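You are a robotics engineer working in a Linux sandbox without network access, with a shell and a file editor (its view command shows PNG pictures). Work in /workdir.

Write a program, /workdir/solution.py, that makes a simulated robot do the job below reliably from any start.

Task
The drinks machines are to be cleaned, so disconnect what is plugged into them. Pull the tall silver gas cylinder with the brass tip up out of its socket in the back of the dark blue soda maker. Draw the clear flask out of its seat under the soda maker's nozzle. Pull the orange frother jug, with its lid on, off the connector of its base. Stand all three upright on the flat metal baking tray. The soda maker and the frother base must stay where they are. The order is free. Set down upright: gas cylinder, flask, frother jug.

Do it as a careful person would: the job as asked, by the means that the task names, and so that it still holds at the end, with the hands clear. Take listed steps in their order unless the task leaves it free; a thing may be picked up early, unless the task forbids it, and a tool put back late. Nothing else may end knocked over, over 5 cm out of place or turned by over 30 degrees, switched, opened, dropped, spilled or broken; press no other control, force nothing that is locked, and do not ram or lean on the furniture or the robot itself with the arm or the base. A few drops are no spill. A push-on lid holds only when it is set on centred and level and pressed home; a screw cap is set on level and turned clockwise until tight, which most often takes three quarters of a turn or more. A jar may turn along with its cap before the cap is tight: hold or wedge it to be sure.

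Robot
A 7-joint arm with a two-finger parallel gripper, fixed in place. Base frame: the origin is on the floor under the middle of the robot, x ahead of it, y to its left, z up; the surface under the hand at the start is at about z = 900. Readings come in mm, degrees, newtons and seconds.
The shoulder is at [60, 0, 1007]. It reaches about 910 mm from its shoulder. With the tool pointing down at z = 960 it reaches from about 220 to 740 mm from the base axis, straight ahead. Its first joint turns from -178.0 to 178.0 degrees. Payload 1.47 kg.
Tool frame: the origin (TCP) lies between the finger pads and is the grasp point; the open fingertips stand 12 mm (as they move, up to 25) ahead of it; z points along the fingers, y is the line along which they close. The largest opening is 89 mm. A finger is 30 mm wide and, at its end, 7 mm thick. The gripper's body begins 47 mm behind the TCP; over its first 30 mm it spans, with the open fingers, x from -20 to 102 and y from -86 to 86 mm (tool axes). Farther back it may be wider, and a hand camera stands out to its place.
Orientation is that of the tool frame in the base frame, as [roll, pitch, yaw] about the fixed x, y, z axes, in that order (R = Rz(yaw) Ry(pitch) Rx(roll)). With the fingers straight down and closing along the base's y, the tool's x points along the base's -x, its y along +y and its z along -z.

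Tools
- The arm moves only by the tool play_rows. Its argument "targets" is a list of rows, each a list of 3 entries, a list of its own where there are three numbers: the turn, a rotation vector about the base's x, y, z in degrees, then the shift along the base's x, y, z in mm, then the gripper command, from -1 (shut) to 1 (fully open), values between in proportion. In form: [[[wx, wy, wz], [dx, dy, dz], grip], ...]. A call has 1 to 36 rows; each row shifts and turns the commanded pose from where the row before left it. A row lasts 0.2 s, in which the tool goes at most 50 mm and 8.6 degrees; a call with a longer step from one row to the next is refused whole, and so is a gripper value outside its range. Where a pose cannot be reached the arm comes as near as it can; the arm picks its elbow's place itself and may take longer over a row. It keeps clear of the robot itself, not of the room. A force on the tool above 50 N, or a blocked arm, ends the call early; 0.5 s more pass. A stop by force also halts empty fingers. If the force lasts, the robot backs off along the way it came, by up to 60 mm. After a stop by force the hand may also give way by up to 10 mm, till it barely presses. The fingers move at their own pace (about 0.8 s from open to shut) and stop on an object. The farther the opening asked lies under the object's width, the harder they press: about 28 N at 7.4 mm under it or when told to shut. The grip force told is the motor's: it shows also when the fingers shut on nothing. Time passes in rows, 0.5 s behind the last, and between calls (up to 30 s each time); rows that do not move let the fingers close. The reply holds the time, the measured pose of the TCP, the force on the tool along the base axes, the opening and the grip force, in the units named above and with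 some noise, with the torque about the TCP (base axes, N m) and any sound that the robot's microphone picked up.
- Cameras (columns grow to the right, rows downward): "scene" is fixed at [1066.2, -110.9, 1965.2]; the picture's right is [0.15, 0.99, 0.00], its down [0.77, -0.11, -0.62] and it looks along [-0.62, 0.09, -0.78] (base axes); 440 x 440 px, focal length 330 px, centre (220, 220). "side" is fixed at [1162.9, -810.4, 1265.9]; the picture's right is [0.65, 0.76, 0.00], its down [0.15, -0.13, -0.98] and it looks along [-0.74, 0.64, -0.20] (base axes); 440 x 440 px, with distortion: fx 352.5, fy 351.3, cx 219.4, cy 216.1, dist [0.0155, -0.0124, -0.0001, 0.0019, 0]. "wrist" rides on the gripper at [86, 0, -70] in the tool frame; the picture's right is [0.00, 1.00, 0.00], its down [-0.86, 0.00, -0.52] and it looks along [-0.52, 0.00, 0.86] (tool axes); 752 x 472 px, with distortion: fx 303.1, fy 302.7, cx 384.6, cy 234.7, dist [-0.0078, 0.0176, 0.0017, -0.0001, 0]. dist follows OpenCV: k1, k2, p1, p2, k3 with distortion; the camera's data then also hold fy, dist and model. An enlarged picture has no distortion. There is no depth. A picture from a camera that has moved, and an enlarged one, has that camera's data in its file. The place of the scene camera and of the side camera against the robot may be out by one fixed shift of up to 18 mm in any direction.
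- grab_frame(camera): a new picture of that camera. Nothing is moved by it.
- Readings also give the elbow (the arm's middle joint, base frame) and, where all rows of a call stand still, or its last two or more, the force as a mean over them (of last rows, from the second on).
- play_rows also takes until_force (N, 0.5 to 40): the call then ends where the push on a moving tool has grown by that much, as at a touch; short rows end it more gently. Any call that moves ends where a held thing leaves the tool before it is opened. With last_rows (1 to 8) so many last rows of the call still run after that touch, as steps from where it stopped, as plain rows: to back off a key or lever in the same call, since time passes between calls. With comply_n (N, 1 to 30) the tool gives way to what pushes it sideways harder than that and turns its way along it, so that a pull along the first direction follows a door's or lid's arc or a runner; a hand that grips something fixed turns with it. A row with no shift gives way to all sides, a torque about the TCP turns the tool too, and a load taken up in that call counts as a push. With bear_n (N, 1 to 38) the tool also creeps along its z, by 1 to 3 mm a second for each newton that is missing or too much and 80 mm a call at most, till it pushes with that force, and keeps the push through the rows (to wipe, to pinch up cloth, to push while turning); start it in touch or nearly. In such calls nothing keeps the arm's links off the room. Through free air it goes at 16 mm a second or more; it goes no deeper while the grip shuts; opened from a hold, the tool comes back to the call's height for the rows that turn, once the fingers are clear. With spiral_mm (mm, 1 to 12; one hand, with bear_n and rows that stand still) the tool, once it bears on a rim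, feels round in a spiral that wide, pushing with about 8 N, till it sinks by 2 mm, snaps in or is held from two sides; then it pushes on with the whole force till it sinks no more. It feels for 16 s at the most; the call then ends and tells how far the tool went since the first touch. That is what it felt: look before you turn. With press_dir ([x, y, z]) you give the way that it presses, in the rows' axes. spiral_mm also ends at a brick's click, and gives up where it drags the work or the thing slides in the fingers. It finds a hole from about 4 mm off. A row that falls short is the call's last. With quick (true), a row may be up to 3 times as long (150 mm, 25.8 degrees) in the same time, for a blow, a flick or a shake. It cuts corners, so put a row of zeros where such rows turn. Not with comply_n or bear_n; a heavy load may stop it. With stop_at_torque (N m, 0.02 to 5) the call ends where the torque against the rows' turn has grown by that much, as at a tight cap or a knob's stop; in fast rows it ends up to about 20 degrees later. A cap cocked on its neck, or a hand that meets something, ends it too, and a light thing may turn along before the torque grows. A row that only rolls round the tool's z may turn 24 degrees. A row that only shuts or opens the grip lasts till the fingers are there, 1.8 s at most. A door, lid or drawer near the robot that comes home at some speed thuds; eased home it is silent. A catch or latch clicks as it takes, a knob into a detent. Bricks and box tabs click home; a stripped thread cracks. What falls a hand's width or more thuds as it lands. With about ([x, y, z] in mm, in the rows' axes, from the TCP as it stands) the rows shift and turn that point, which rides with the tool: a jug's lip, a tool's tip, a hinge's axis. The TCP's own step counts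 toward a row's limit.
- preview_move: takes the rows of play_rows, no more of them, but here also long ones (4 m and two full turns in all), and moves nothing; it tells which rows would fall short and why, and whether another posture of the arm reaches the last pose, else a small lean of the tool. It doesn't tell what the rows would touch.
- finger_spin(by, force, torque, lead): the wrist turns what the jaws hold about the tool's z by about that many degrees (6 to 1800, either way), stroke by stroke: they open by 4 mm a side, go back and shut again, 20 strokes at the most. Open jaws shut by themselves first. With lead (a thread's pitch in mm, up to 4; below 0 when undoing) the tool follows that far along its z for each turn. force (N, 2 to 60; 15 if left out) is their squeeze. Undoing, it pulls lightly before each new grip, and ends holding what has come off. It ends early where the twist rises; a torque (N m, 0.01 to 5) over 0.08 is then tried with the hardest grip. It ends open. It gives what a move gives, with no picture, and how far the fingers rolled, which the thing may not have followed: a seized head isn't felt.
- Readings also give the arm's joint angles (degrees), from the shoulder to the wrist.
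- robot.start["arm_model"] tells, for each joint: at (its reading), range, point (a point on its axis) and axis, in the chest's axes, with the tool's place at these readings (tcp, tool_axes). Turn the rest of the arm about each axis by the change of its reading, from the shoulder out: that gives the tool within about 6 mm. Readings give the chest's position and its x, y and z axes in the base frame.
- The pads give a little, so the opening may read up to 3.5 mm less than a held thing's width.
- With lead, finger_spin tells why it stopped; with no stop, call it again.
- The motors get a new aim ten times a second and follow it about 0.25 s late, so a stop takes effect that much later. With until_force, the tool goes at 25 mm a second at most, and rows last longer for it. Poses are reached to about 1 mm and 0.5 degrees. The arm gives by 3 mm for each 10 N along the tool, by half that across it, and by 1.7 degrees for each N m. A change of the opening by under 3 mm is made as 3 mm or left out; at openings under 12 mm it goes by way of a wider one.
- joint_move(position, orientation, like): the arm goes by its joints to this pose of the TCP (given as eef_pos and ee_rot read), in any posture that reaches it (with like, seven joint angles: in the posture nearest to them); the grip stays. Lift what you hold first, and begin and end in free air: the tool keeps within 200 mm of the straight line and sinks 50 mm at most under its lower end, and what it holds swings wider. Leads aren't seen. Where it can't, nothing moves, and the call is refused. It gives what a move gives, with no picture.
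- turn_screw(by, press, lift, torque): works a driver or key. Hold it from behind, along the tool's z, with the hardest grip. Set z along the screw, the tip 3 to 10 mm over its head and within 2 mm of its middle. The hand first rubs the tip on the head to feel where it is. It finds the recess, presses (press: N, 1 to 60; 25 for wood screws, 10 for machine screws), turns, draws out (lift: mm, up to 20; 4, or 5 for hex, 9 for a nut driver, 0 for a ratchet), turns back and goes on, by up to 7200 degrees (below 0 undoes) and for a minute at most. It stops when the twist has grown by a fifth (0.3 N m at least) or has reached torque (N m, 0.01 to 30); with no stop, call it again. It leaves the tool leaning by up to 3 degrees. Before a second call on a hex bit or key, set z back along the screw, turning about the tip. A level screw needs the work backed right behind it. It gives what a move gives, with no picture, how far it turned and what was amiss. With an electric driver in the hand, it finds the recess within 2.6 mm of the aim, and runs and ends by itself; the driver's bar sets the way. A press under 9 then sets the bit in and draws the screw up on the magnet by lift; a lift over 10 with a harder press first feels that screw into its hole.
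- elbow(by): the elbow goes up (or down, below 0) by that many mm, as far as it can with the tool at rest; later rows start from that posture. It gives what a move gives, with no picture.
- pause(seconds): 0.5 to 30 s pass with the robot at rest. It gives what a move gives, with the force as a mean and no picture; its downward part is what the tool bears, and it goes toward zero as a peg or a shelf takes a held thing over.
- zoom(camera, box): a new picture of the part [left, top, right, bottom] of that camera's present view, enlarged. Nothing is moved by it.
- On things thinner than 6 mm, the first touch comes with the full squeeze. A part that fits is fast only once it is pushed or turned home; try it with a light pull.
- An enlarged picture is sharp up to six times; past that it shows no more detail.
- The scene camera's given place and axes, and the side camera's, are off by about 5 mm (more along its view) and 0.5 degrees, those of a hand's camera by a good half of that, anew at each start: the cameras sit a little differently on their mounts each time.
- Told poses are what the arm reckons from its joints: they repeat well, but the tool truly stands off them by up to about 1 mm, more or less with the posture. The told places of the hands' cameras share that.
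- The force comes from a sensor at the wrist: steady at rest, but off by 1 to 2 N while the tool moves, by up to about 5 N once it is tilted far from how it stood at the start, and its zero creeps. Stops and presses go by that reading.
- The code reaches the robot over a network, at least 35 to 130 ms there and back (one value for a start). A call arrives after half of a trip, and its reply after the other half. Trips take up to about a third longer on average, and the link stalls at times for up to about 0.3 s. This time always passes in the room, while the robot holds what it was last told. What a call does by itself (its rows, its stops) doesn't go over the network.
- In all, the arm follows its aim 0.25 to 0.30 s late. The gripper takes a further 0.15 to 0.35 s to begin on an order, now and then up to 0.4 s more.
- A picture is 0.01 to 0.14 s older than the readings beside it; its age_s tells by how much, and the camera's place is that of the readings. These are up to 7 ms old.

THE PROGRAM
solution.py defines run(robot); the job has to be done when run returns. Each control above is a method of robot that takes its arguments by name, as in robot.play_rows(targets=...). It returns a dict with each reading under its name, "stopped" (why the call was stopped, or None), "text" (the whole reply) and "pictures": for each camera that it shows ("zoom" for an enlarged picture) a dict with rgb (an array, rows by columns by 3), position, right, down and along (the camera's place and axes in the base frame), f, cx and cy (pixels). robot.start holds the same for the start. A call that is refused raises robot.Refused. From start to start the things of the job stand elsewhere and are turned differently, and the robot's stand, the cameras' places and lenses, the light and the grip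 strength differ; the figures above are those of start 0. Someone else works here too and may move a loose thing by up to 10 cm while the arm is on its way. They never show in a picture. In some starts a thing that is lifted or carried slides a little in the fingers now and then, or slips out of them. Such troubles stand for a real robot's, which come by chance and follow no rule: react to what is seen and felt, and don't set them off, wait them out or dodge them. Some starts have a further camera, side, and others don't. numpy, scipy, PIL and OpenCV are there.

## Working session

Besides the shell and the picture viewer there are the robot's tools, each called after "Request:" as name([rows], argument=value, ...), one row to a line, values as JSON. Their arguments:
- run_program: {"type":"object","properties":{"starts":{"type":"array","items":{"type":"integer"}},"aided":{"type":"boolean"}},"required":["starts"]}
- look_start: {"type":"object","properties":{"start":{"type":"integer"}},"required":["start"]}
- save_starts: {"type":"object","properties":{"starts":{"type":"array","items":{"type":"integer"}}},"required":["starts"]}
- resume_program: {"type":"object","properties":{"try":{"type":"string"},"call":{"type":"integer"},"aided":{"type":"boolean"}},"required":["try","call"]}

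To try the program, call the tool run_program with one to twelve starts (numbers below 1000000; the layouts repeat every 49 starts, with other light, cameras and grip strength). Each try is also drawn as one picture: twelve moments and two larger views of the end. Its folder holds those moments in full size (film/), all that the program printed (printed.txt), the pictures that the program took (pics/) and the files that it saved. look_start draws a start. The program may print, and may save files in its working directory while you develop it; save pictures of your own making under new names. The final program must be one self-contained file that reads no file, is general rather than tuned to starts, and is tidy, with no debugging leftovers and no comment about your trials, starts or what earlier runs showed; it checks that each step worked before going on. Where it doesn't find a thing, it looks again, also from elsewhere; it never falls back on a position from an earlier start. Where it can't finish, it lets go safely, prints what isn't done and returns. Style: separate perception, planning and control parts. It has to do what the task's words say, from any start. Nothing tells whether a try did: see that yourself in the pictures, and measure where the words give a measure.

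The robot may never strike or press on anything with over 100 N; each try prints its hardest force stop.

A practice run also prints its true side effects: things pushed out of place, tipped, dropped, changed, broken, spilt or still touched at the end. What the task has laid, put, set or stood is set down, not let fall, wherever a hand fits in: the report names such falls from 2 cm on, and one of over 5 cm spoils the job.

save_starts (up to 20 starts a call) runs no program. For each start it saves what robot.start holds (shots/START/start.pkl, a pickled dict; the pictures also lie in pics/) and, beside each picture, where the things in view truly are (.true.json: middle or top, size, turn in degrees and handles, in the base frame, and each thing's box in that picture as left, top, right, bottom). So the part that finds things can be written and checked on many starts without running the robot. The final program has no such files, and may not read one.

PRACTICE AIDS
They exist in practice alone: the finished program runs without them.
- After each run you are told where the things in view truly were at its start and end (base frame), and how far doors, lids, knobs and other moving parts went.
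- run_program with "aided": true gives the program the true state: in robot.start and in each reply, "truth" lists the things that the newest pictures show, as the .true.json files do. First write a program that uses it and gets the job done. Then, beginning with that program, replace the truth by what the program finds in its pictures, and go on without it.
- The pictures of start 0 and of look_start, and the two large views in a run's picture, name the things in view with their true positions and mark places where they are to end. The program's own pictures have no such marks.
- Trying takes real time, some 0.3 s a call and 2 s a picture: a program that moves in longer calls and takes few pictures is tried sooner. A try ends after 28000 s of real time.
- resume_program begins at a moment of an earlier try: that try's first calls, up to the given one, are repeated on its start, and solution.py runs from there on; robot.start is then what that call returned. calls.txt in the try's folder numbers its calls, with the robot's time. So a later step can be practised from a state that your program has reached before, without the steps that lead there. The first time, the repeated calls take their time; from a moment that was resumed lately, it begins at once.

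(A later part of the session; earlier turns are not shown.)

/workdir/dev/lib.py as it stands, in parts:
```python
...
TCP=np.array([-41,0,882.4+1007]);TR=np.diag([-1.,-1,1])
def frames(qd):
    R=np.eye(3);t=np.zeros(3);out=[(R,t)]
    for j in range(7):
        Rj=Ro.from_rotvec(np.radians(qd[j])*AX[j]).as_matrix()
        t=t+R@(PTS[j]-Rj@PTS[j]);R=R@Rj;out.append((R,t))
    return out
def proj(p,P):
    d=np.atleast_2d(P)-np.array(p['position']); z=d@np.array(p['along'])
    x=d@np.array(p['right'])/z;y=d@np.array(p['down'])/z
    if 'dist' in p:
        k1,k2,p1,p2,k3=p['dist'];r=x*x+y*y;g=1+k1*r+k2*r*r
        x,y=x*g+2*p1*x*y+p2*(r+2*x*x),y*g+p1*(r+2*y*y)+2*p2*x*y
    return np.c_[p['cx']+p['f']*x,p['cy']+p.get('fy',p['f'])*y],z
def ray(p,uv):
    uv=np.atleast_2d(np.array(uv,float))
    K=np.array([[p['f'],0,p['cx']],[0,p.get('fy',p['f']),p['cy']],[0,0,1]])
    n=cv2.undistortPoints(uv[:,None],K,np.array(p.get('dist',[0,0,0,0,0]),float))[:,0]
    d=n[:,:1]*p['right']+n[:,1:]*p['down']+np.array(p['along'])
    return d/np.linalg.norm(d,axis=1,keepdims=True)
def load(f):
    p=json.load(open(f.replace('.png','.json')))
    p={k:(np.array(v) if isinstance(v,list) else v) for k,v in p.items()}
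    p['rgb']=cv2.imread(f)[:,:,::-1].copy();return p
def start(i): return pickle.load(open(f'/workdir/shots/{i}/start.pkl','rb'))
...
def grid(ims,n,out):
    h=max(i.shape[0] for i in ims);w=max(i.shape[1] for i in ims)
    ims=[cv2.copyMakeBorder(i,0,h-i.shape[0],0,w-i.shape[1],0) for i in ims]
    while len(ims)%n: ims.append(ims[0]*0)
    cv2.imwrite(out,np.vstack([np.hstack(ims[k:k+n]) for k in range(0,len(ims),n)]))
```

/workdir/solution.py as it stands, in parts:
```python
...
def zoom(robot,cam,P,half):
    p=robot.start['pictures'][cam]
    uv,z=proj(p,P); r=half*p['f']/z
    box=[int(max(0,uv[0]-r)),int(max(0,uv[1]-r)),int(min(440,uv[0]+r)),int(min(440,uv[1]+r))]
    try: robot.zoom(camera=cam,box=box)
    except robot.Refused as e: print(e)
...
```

View /workdir/dev/m1.png

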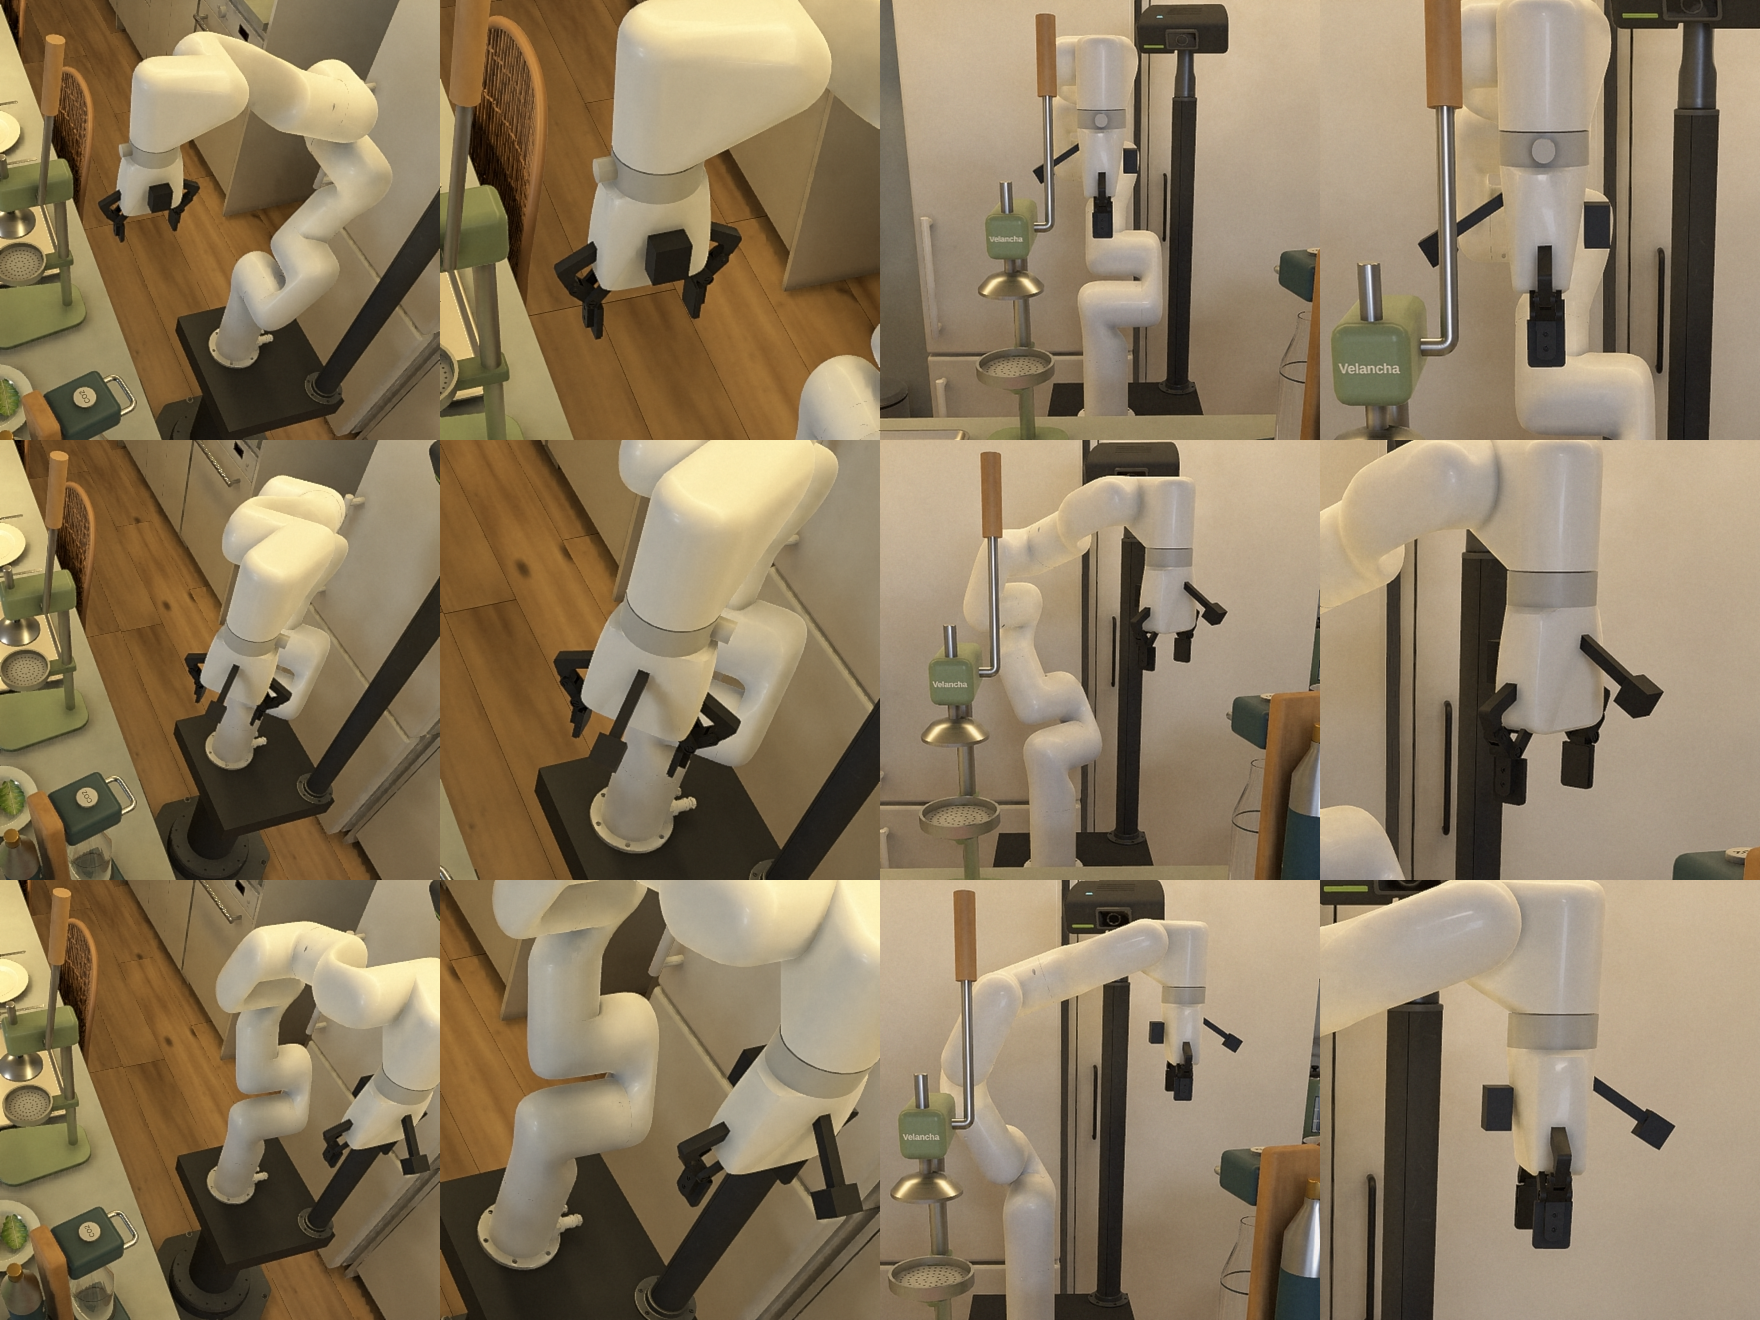

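```bash
cd /workdir; cat > dev/ov.py <<'E'
import sys; sys.path.insert(0,'dev')
from lib import *
S=np.array([60,0,1007.])
CAPS=[(0,(0,0,-260),(0,0,-60),50),
(1,(0,0,0),(0,80,0),50),
(2,(0,85,0),(0,85,105),46),(2,(0,80,105),(0,0,110),46),(2,(0,0,110),(0,0,170),46),
(3,(0,0,170),(52.5,0,293),50),(3,(52.5,0,293),(52.5,-10,293),50),
(4,(52.5,60,293),(-25,50,370),46),(4,(-25,50,370),(-25,0,440),46),
(5,(-25,0,440),(-25,-20,520),44),(5,(-25,-30,520),(-25,-55,635.5),42),
(6,(-25,0,635.5),(-101,0,635.5),46),(6,(-101,0,635.5),(-101,0,720),44)]
HAND=[((0,-20,-115),(0,20,-115),38),((0,-25,-75),(0,25,-75),28),((86,0,-70),(95,0,-80),20),((-45,0,-110),(-45,0,-90),20),((0,60,-60),(0,70,-50),16),((0,-60,-60),(0,-70,-50),16),((0,50,-30),(0,50,0),14),((0,-50,-30),(0,-50,0),14)]
def draw(p,q,sc=1.5):
    im=cv2.resize(p['rgb'][:,:,::-1],None,fx=sc,fy=sc,interpolation=cv2.INTER_CUBIC);F=frames(q)
    items=[(l,F[l][0]@(S+a)+F[l][1],F[l][0]@(S+b)+F[l][1],r) for l,a,b,r in CAPS]
    R,t=F[7];items+=[(7,R@(TCP+TR@a)+t,R@(TCP+TR@b)+t,r) for a,b,r in HAND]
    cols=[(0,0,255),(0,255,0),(255,0,0),(0,255,255),(255,0,255),(255,255,0),(0,128,255),(0,255,0)]
    for l in range(8):
        m=np.zeros(im.shape[:2],np.uint8)
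        for ll,a,b,r in items:
            if ll!=l: continue
            uv,z=proj(p,np.linspace(a,b,12))
            for u,zz in zip(uv,z): cv2.circle(m,(int(u[0]*sc),int(u[1]*sc)),int(r*p['f']/zz*sc),1,-1)
        cv2.drawContours(im,cv2.findContours(m,cv2.RETR_LIST,cv2.CHAIN_APPROX_NONE)[0],-1,cols[l],1)
    return im
if __name__=='__main__':
    d='runs/004_start4'
    log=json.load(open(d+'/log.json'))
    f=sorted(glob.glob(d+'/pics/*zoom.png'))
    grid([draw(load(f[k]),log[k],1.35) for k in [0,2,8,10,12,14]],3,'dev/m1.png')
E
python3 dev/ov.py
```

```text
(no output)
```

View /workdir/dev/m1.png

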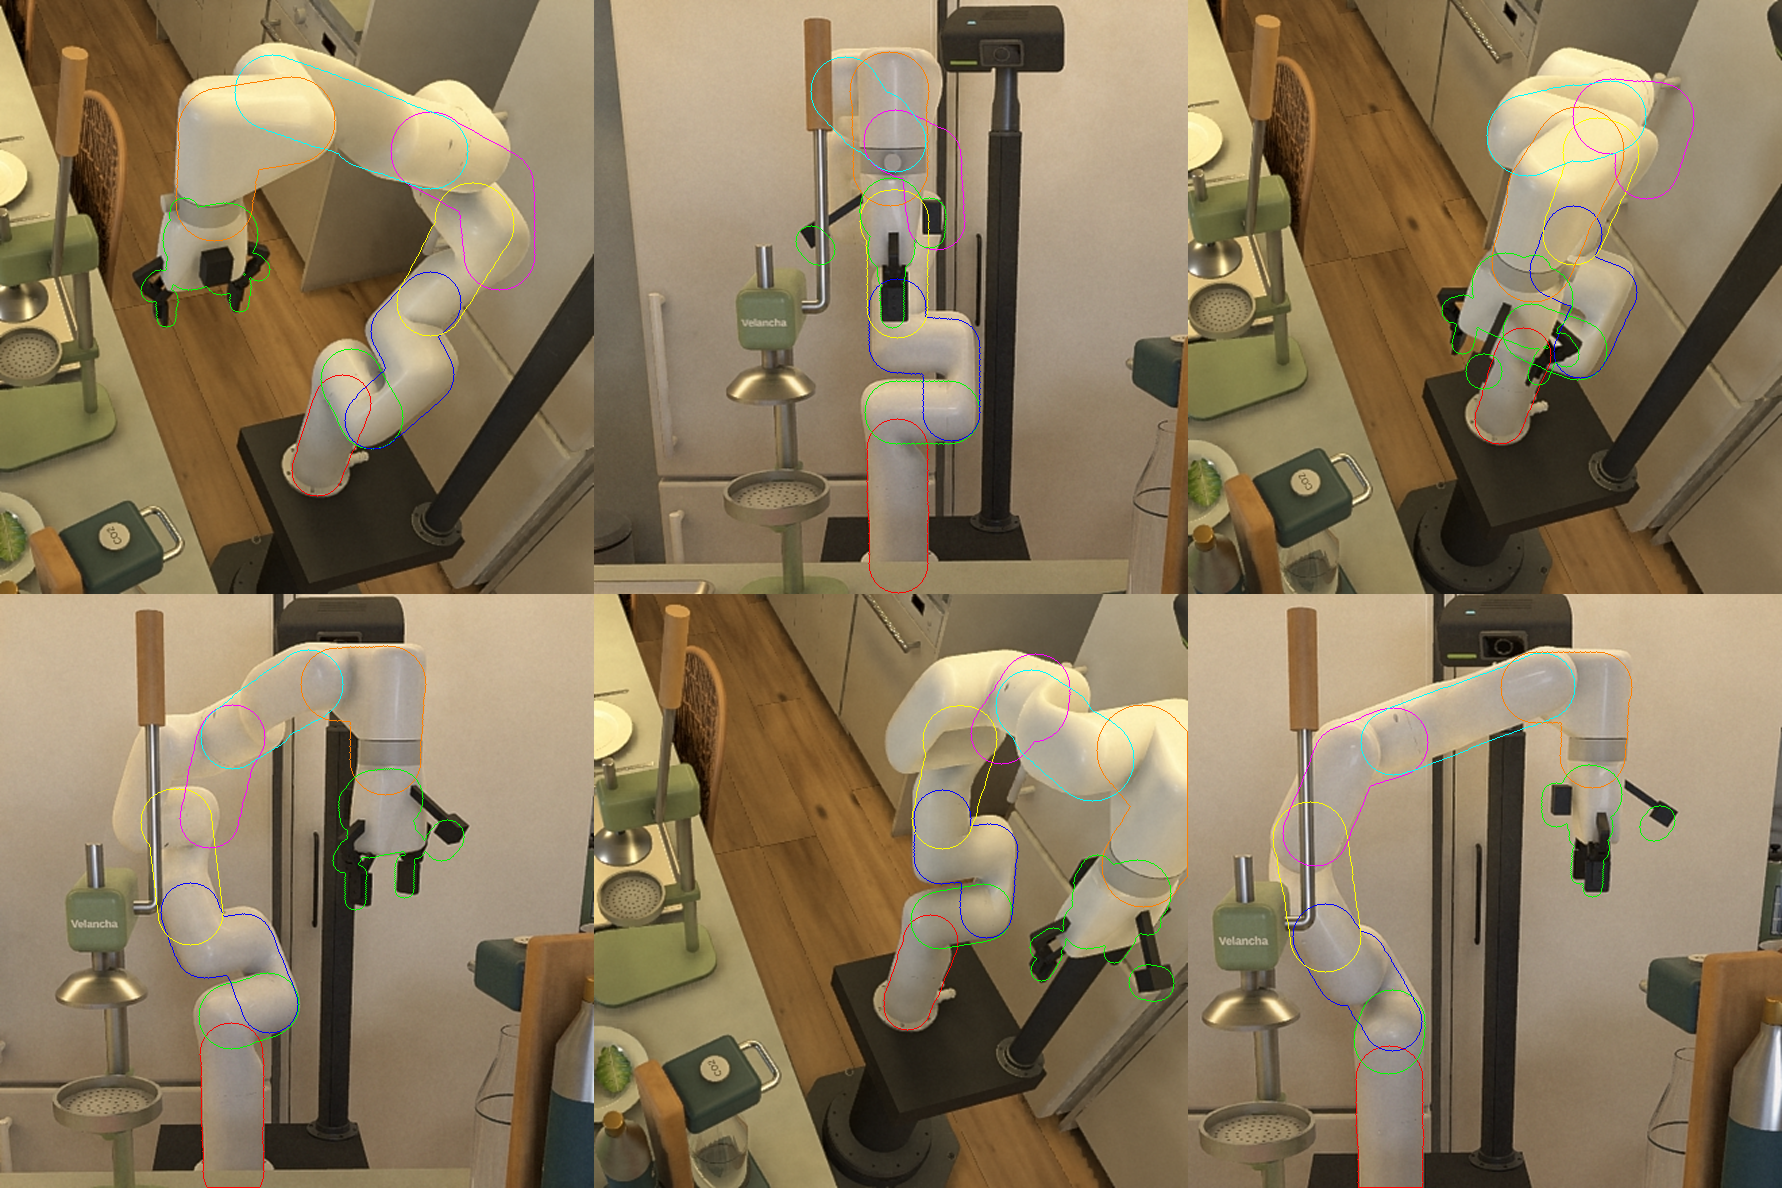

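```bash
cd /workdir; cat >> dev/lib.py <<'E'
def tri(obs):
    A=np.zeros((3,3));b=np.zeros(3)
    for p,uv in obs:
        d=ray(p,uv)[0];M=np.eye(3)-np.outer(d,d);A+=M;b+=M@np.array(p['position'])
    return np.linalg.solve(A,b)
def onz(p,uv,z):
    d=ray(p,uv);o=np.array(p['position']);return o+d*((z-o[2])/d[:,2:])
E
python3 - <<'E'
import re
s=open('dev/ov.py').read()
a=s.index('CAPS=');b=s.index('HAND=')
s=s[:a]+'''CAPS=[(0,(0,0,-260),(0,0,-60),50),
(1,(0,0,0),(0,80,0),50),
(2,(0,85,0),(0,85,105),47),(2,(0,80,105),(0,0,110),48),(2,(0,0,110),(0,0,170),47),
(3,(0,0,170),(52.5,0,293),50),(3,(52.5,10,293),(52.5,-70,293),48),
(4,(52.5,-72,293),(-25,-72,390),47),(4,(-25,-72,390),(-25,0,400),48),
(5,(-25,0,400),(-25,0,490),45),(5,(-25,0,500),(-25,-65,540),44),(5,(-25,-65,540),(-25,-65,635.5),43),
(6,(-25,15,635.5),(-25,-30,635.5),46),(6,(-25,5,635.5),(-105,0,628),48),(6,(-101,0,635.5),(-101,0,720),44),(6,(-30,0,640),(-90,0,690),44)]
'''+s[b:]
s=s.replace("[0,2,8,10,12,14]","[2,8,10,12,20,26]")
open('dev/ov.py','w').write(s)
E
python3 dev/ov.py; python3 - <<'E'
import sys; sys.path.insert(0,'/workdir/dev')
from lib import *
f=sorted(glob.glob('/workdir/runs/004_start4/pics/*zoom.png'))
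a=load(f[0]);b=load(f[2]);k=1.35
print('mast foot',tri([(a,np.array([437,518])/k),(b,np.array([995-594,522])/k)]))
print('lever top',tri([(a,np.array([74,52])/k),(b,np.array([818-594,20])/k)]))
print('lever handle bottom',tri([(a,np.array([69,152])/k),(b,np.array([819-594,129])/k)]))
x=tri([(a,np.array([437,518])/k),(b,np.array([995-594,522])/k)])[0]
for uv in [(941,70),(1063,70),(945,8),(1060,8),(988,133),(1022,133),(826,520),(1025,520)]:
    d=ray(b,(np.array(uv)-[594,0])/k)[0];print(uv,b['position']+d*(x-b['position'][0])/d[0])
print(onz(a,np.array([(238,430),(303,590),(463,545)])/k,740))
E
```

```text
mast foot [-100.59  165.87  751.47]
lever top [ 467.13  -65.87 1541.3 ]
lever handle bottom [ 479.53  -66.64 1439.27]
(941, 70) [-100.59   72.41 1508.1 ]
(1063, 70) [-100.59  260.57 1508.2 ]
(945, 8) [-100.59   78.16 1595.5 ]
(1060, 8) [-100.59  252.03 1595.82]
(988, 133) [-100.59  146.57 1415.58]
(1022, 133) [-100.59  200.11 1415.54]
(826, 520) [-100.59 -131.49  753.35]
(1025, 520) [-100.59  226.32  749.45]
[[ 169.08 -135.09  740.  ]
 [ 180.03  220.8   740.  ]
 [-130.53  216.02  740.  ]]
```

View /workdir/dev/m1.png

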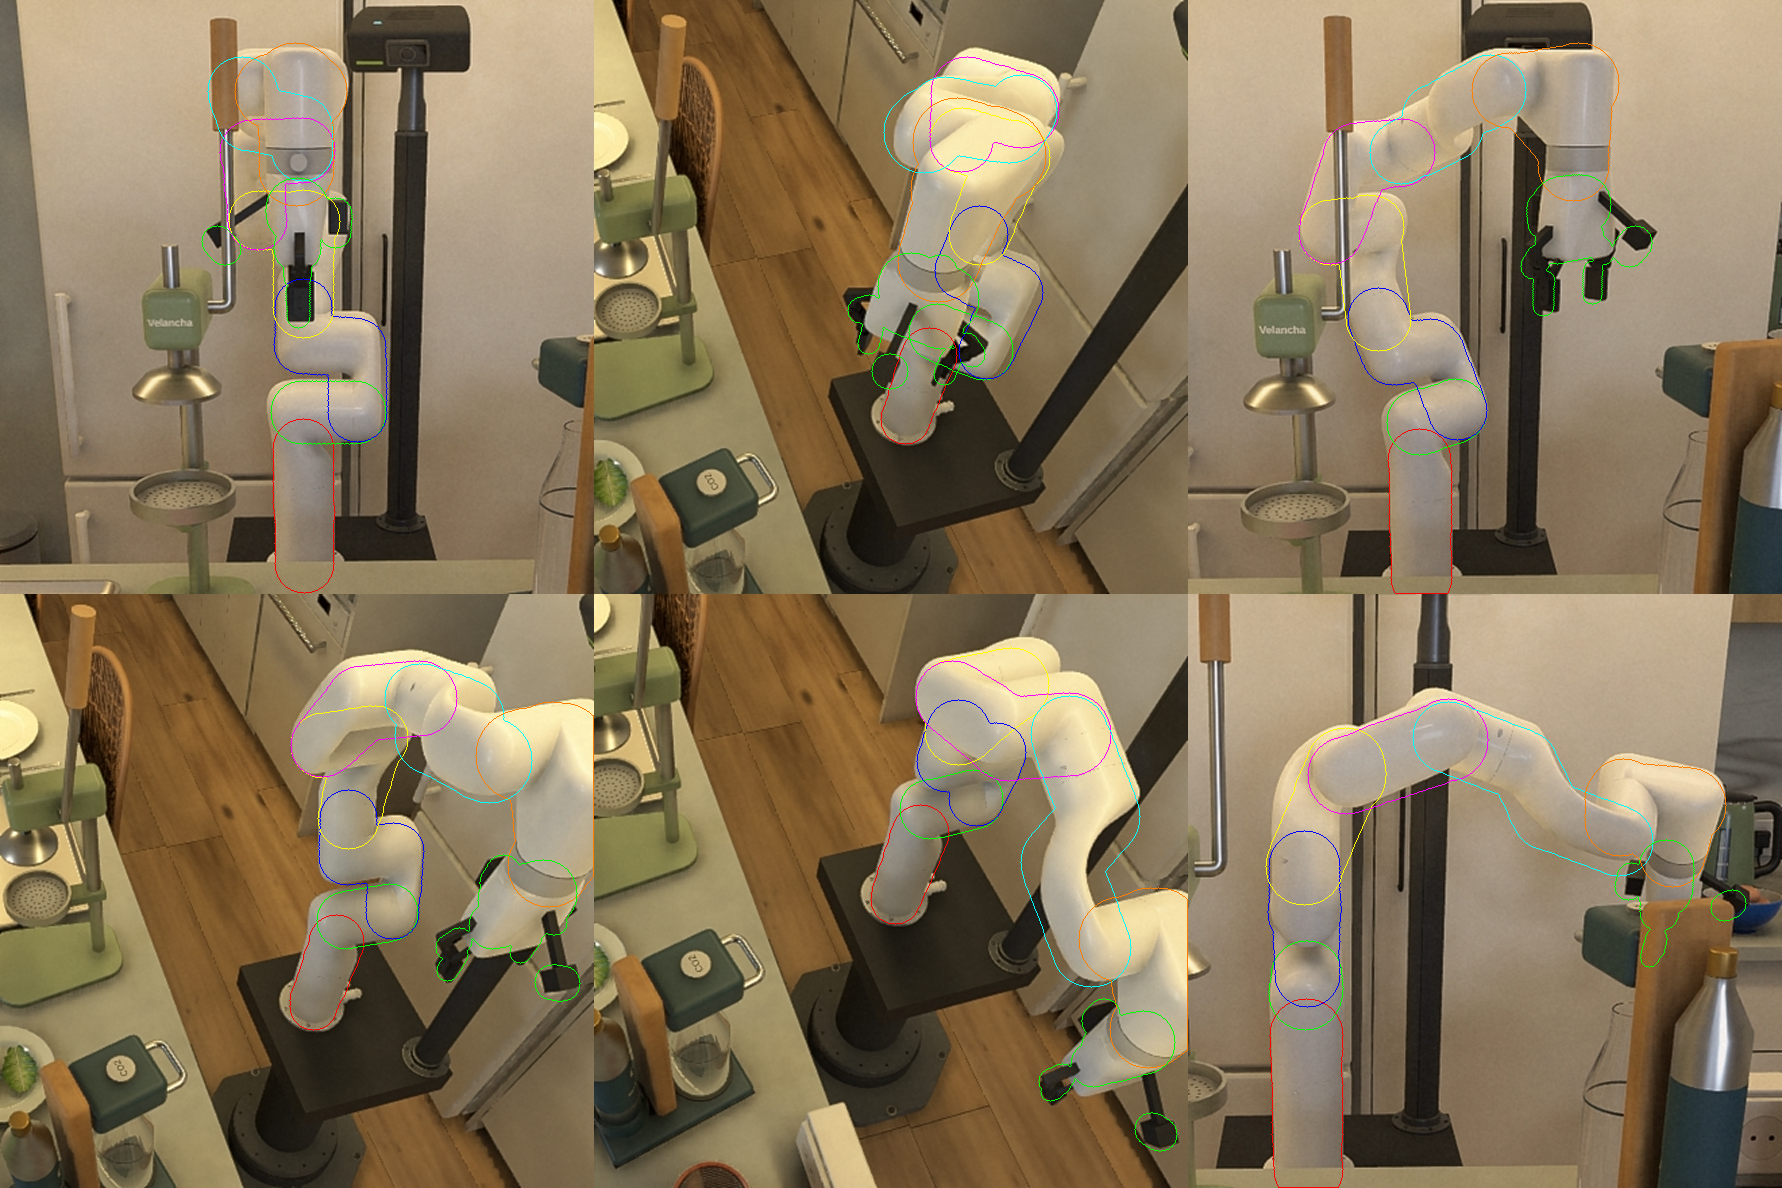

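```bash
cd /workdir; python3 - <<'E'
import sys; sys.path.insert(0,'/workdir/dev')
from lib import *
# rough clutter / press measurements from starts with known offsets
def draw(i,cam,sc=3,box=None):
    p=start(i)['pictures'][cam]
    im=cv2.resize(p['rgb'][:,:,::-1],None,fx=sc,fy=sc,interpolation=cv2.INTER_CUBIC)
    return im
grid([draw(8,'scene',2),draw(8,'side',2),draw(1,'side',2),draw(7,'side',2)],2,'/workdir/dev/m1.png')
E
```

```text
(no output)
```

View /workdir/dev/m1.png

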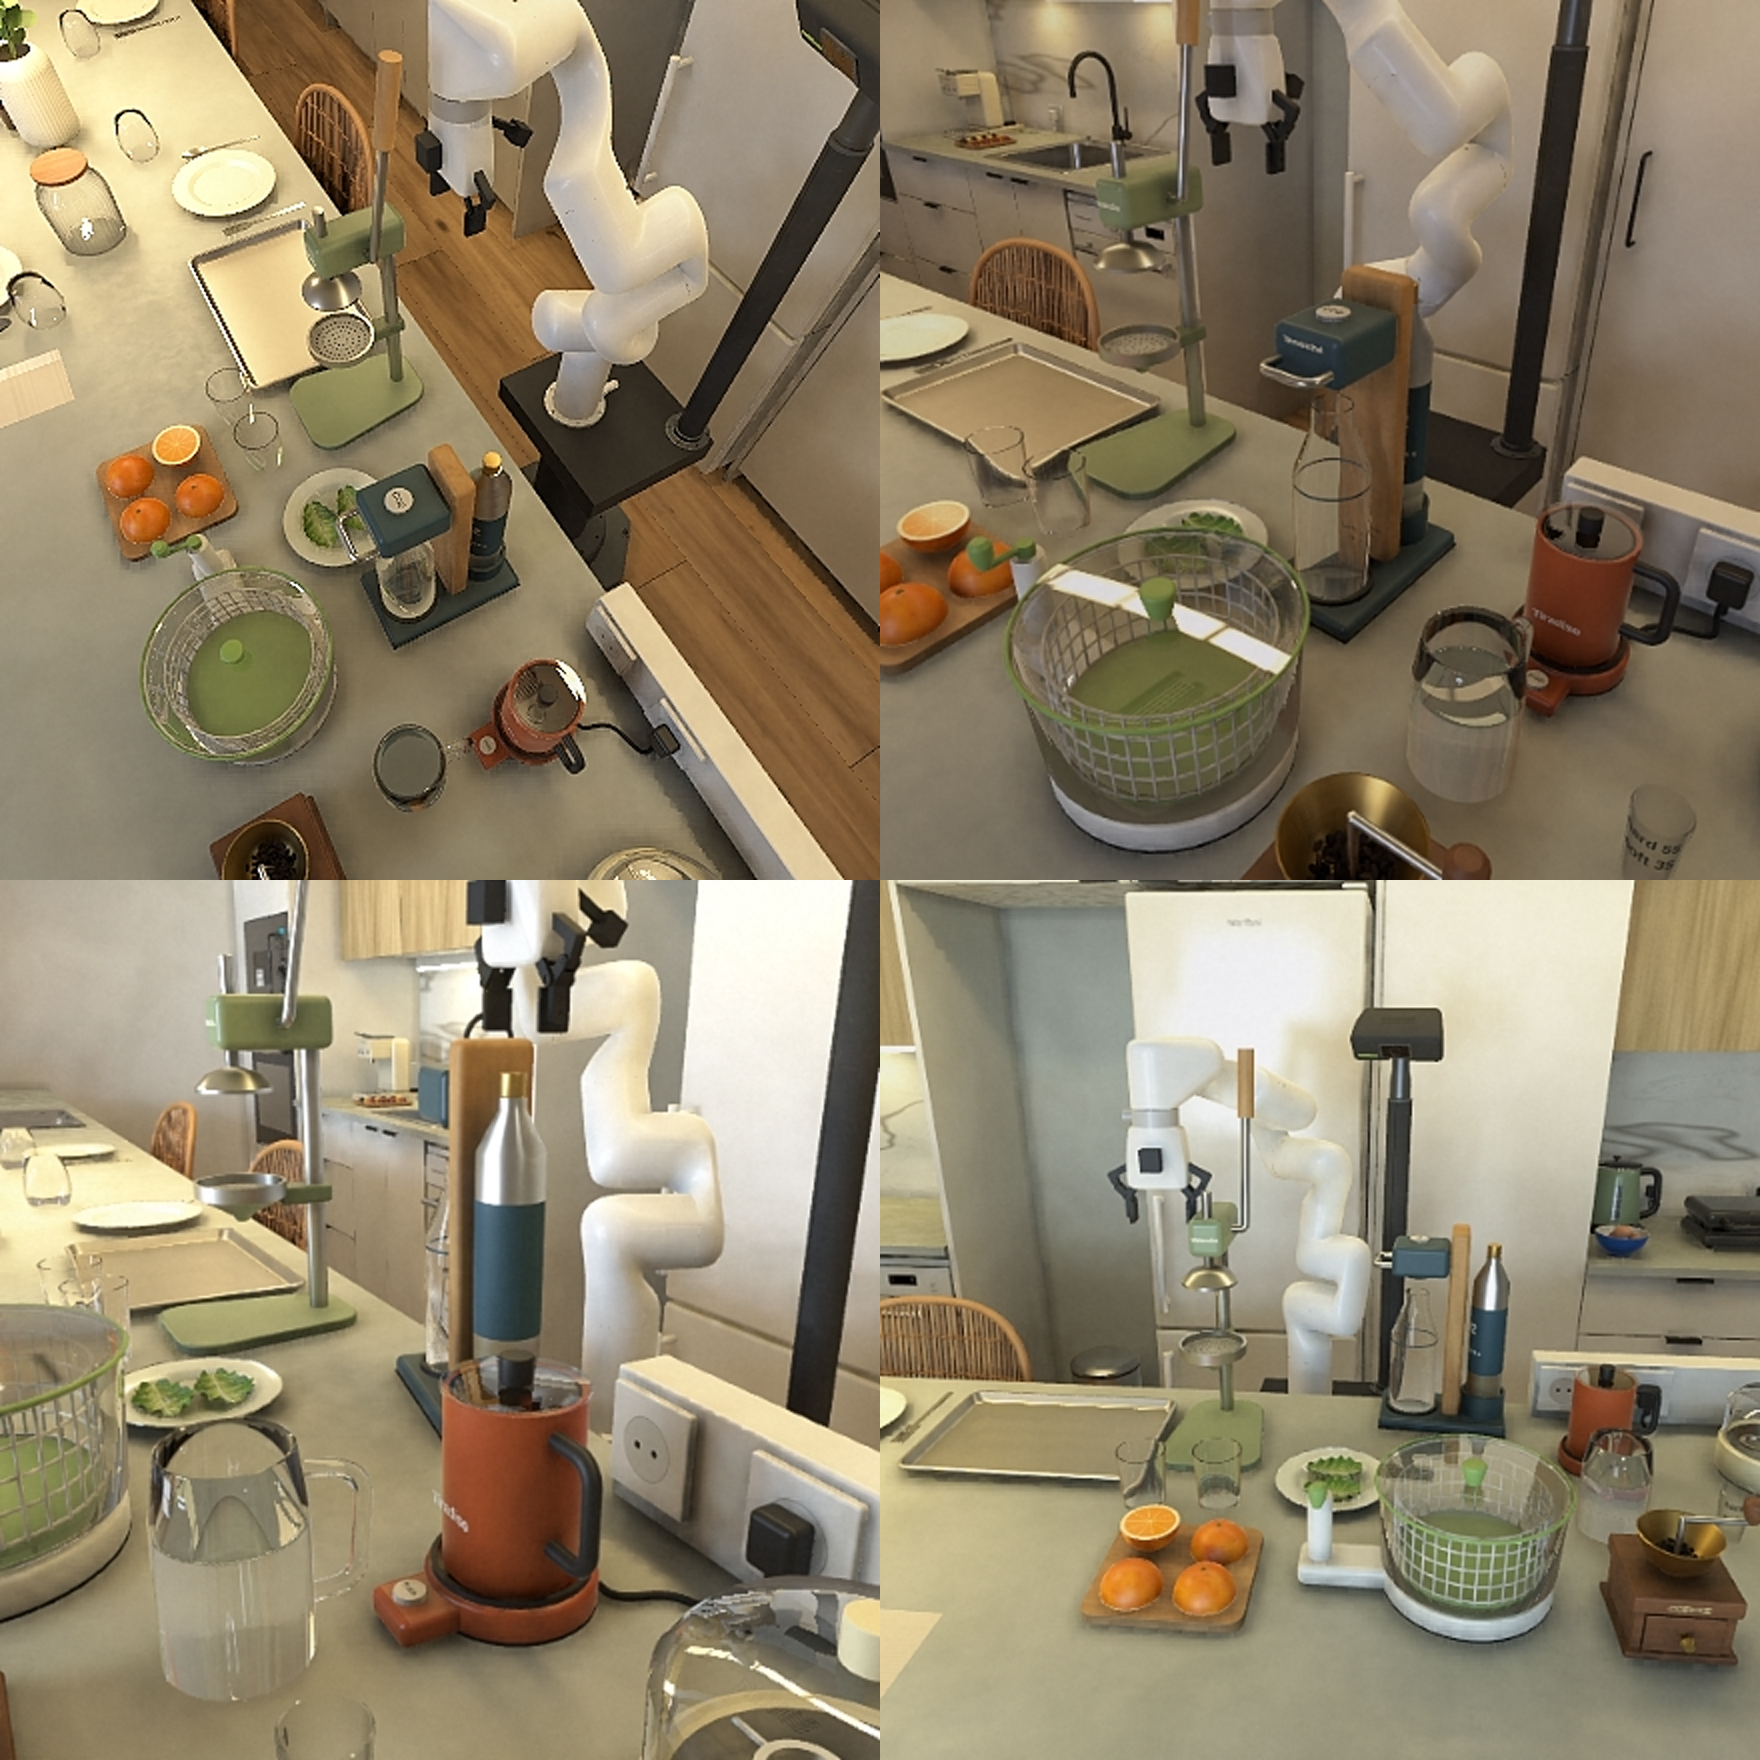

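```bash
cd /workdir; python3 - <<'E'
import sys; sys.path.insert(0,'/workdir/dev')
from lib import *
P=start(8)['pictures'];a=P['scene'];b=P['side']
for n,u,v in [('spinner knob',(232,650),(1157,585)),('crank knob',(158,545),(980,542)),('lid knob',(546,692),(1587,513)),('strip corner top back',(626,584),(1580,458)),('glass jug top',(408,765),(1470,630)),
 ('press column foot',(397,378),(1197,422)),('press ram top',(318,210),(1124,150)),('strainer',(341,338),(1138,340)),('co2',(398,499),(1333,312)),('col top',(450,460),(1380,270)),('glass',(255,430),(1057,462))]:
    print(n,tri([(a,np.array(u)/2),(b,(np.array(v)-[880,0])/2)]))
print('rim',onz(a,np.array([(140,670),(333,650),(240,570),(235,764)])/2,1065))
print('edge',onz(a,np.array([(400,270),(590,580)])/2,900))
print('strip',onz(a,np.array([(598,600),(805,878),(845,878)])/2,1000))
print('press base',onz(a,np.array([(290,385),(318,447),(424,393),(400,350)])/2,912))
E
```

```text
spinner knob [ 818.63  269.61 1083.24]
crank knob [ 860.1    78.62 1062.74]
lid knob [ 507.68  496.75 1080.09]
strip corner top back [ 317.65  422.36 1021.47]
glass jug top [ 689.22  482.63 1062.11]
press column foot [ 405.95 -116.9   926.66]
press ram top [ 488.11 -124.14 1328.45]
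strainer [ 495.93 -119.37 1086.77]
co2 [ 574.56  257.6  1237.27]
col top [ 503.02  255.93 1259.64]
glass [ 674.56  -78.22 1000.43]
rim [[ 927.84  232.56 1065.  ]
 [ 709.25  325.46 1065.  ]
 [ 774.19  168.6  1065.  ]
 [ 861.94  390.04 1065.  ]]
edge [[ 261.95 -379.24  900.  ]
 [ 310.97  369.8   900.  ]]
strip [[ 356.32  421.19 1000.  ]
 [ 342.35  804.73 1000.  ]
 [ 302.17  826.94 1000.  ]]
press base [[ 579.36 -203.37  912.  ]
 [ 588.08  -55.2   912.  ]
 [ 371.91  -67.92  912.  ]
 [ 364.17 -178.97  912.  ]]
```

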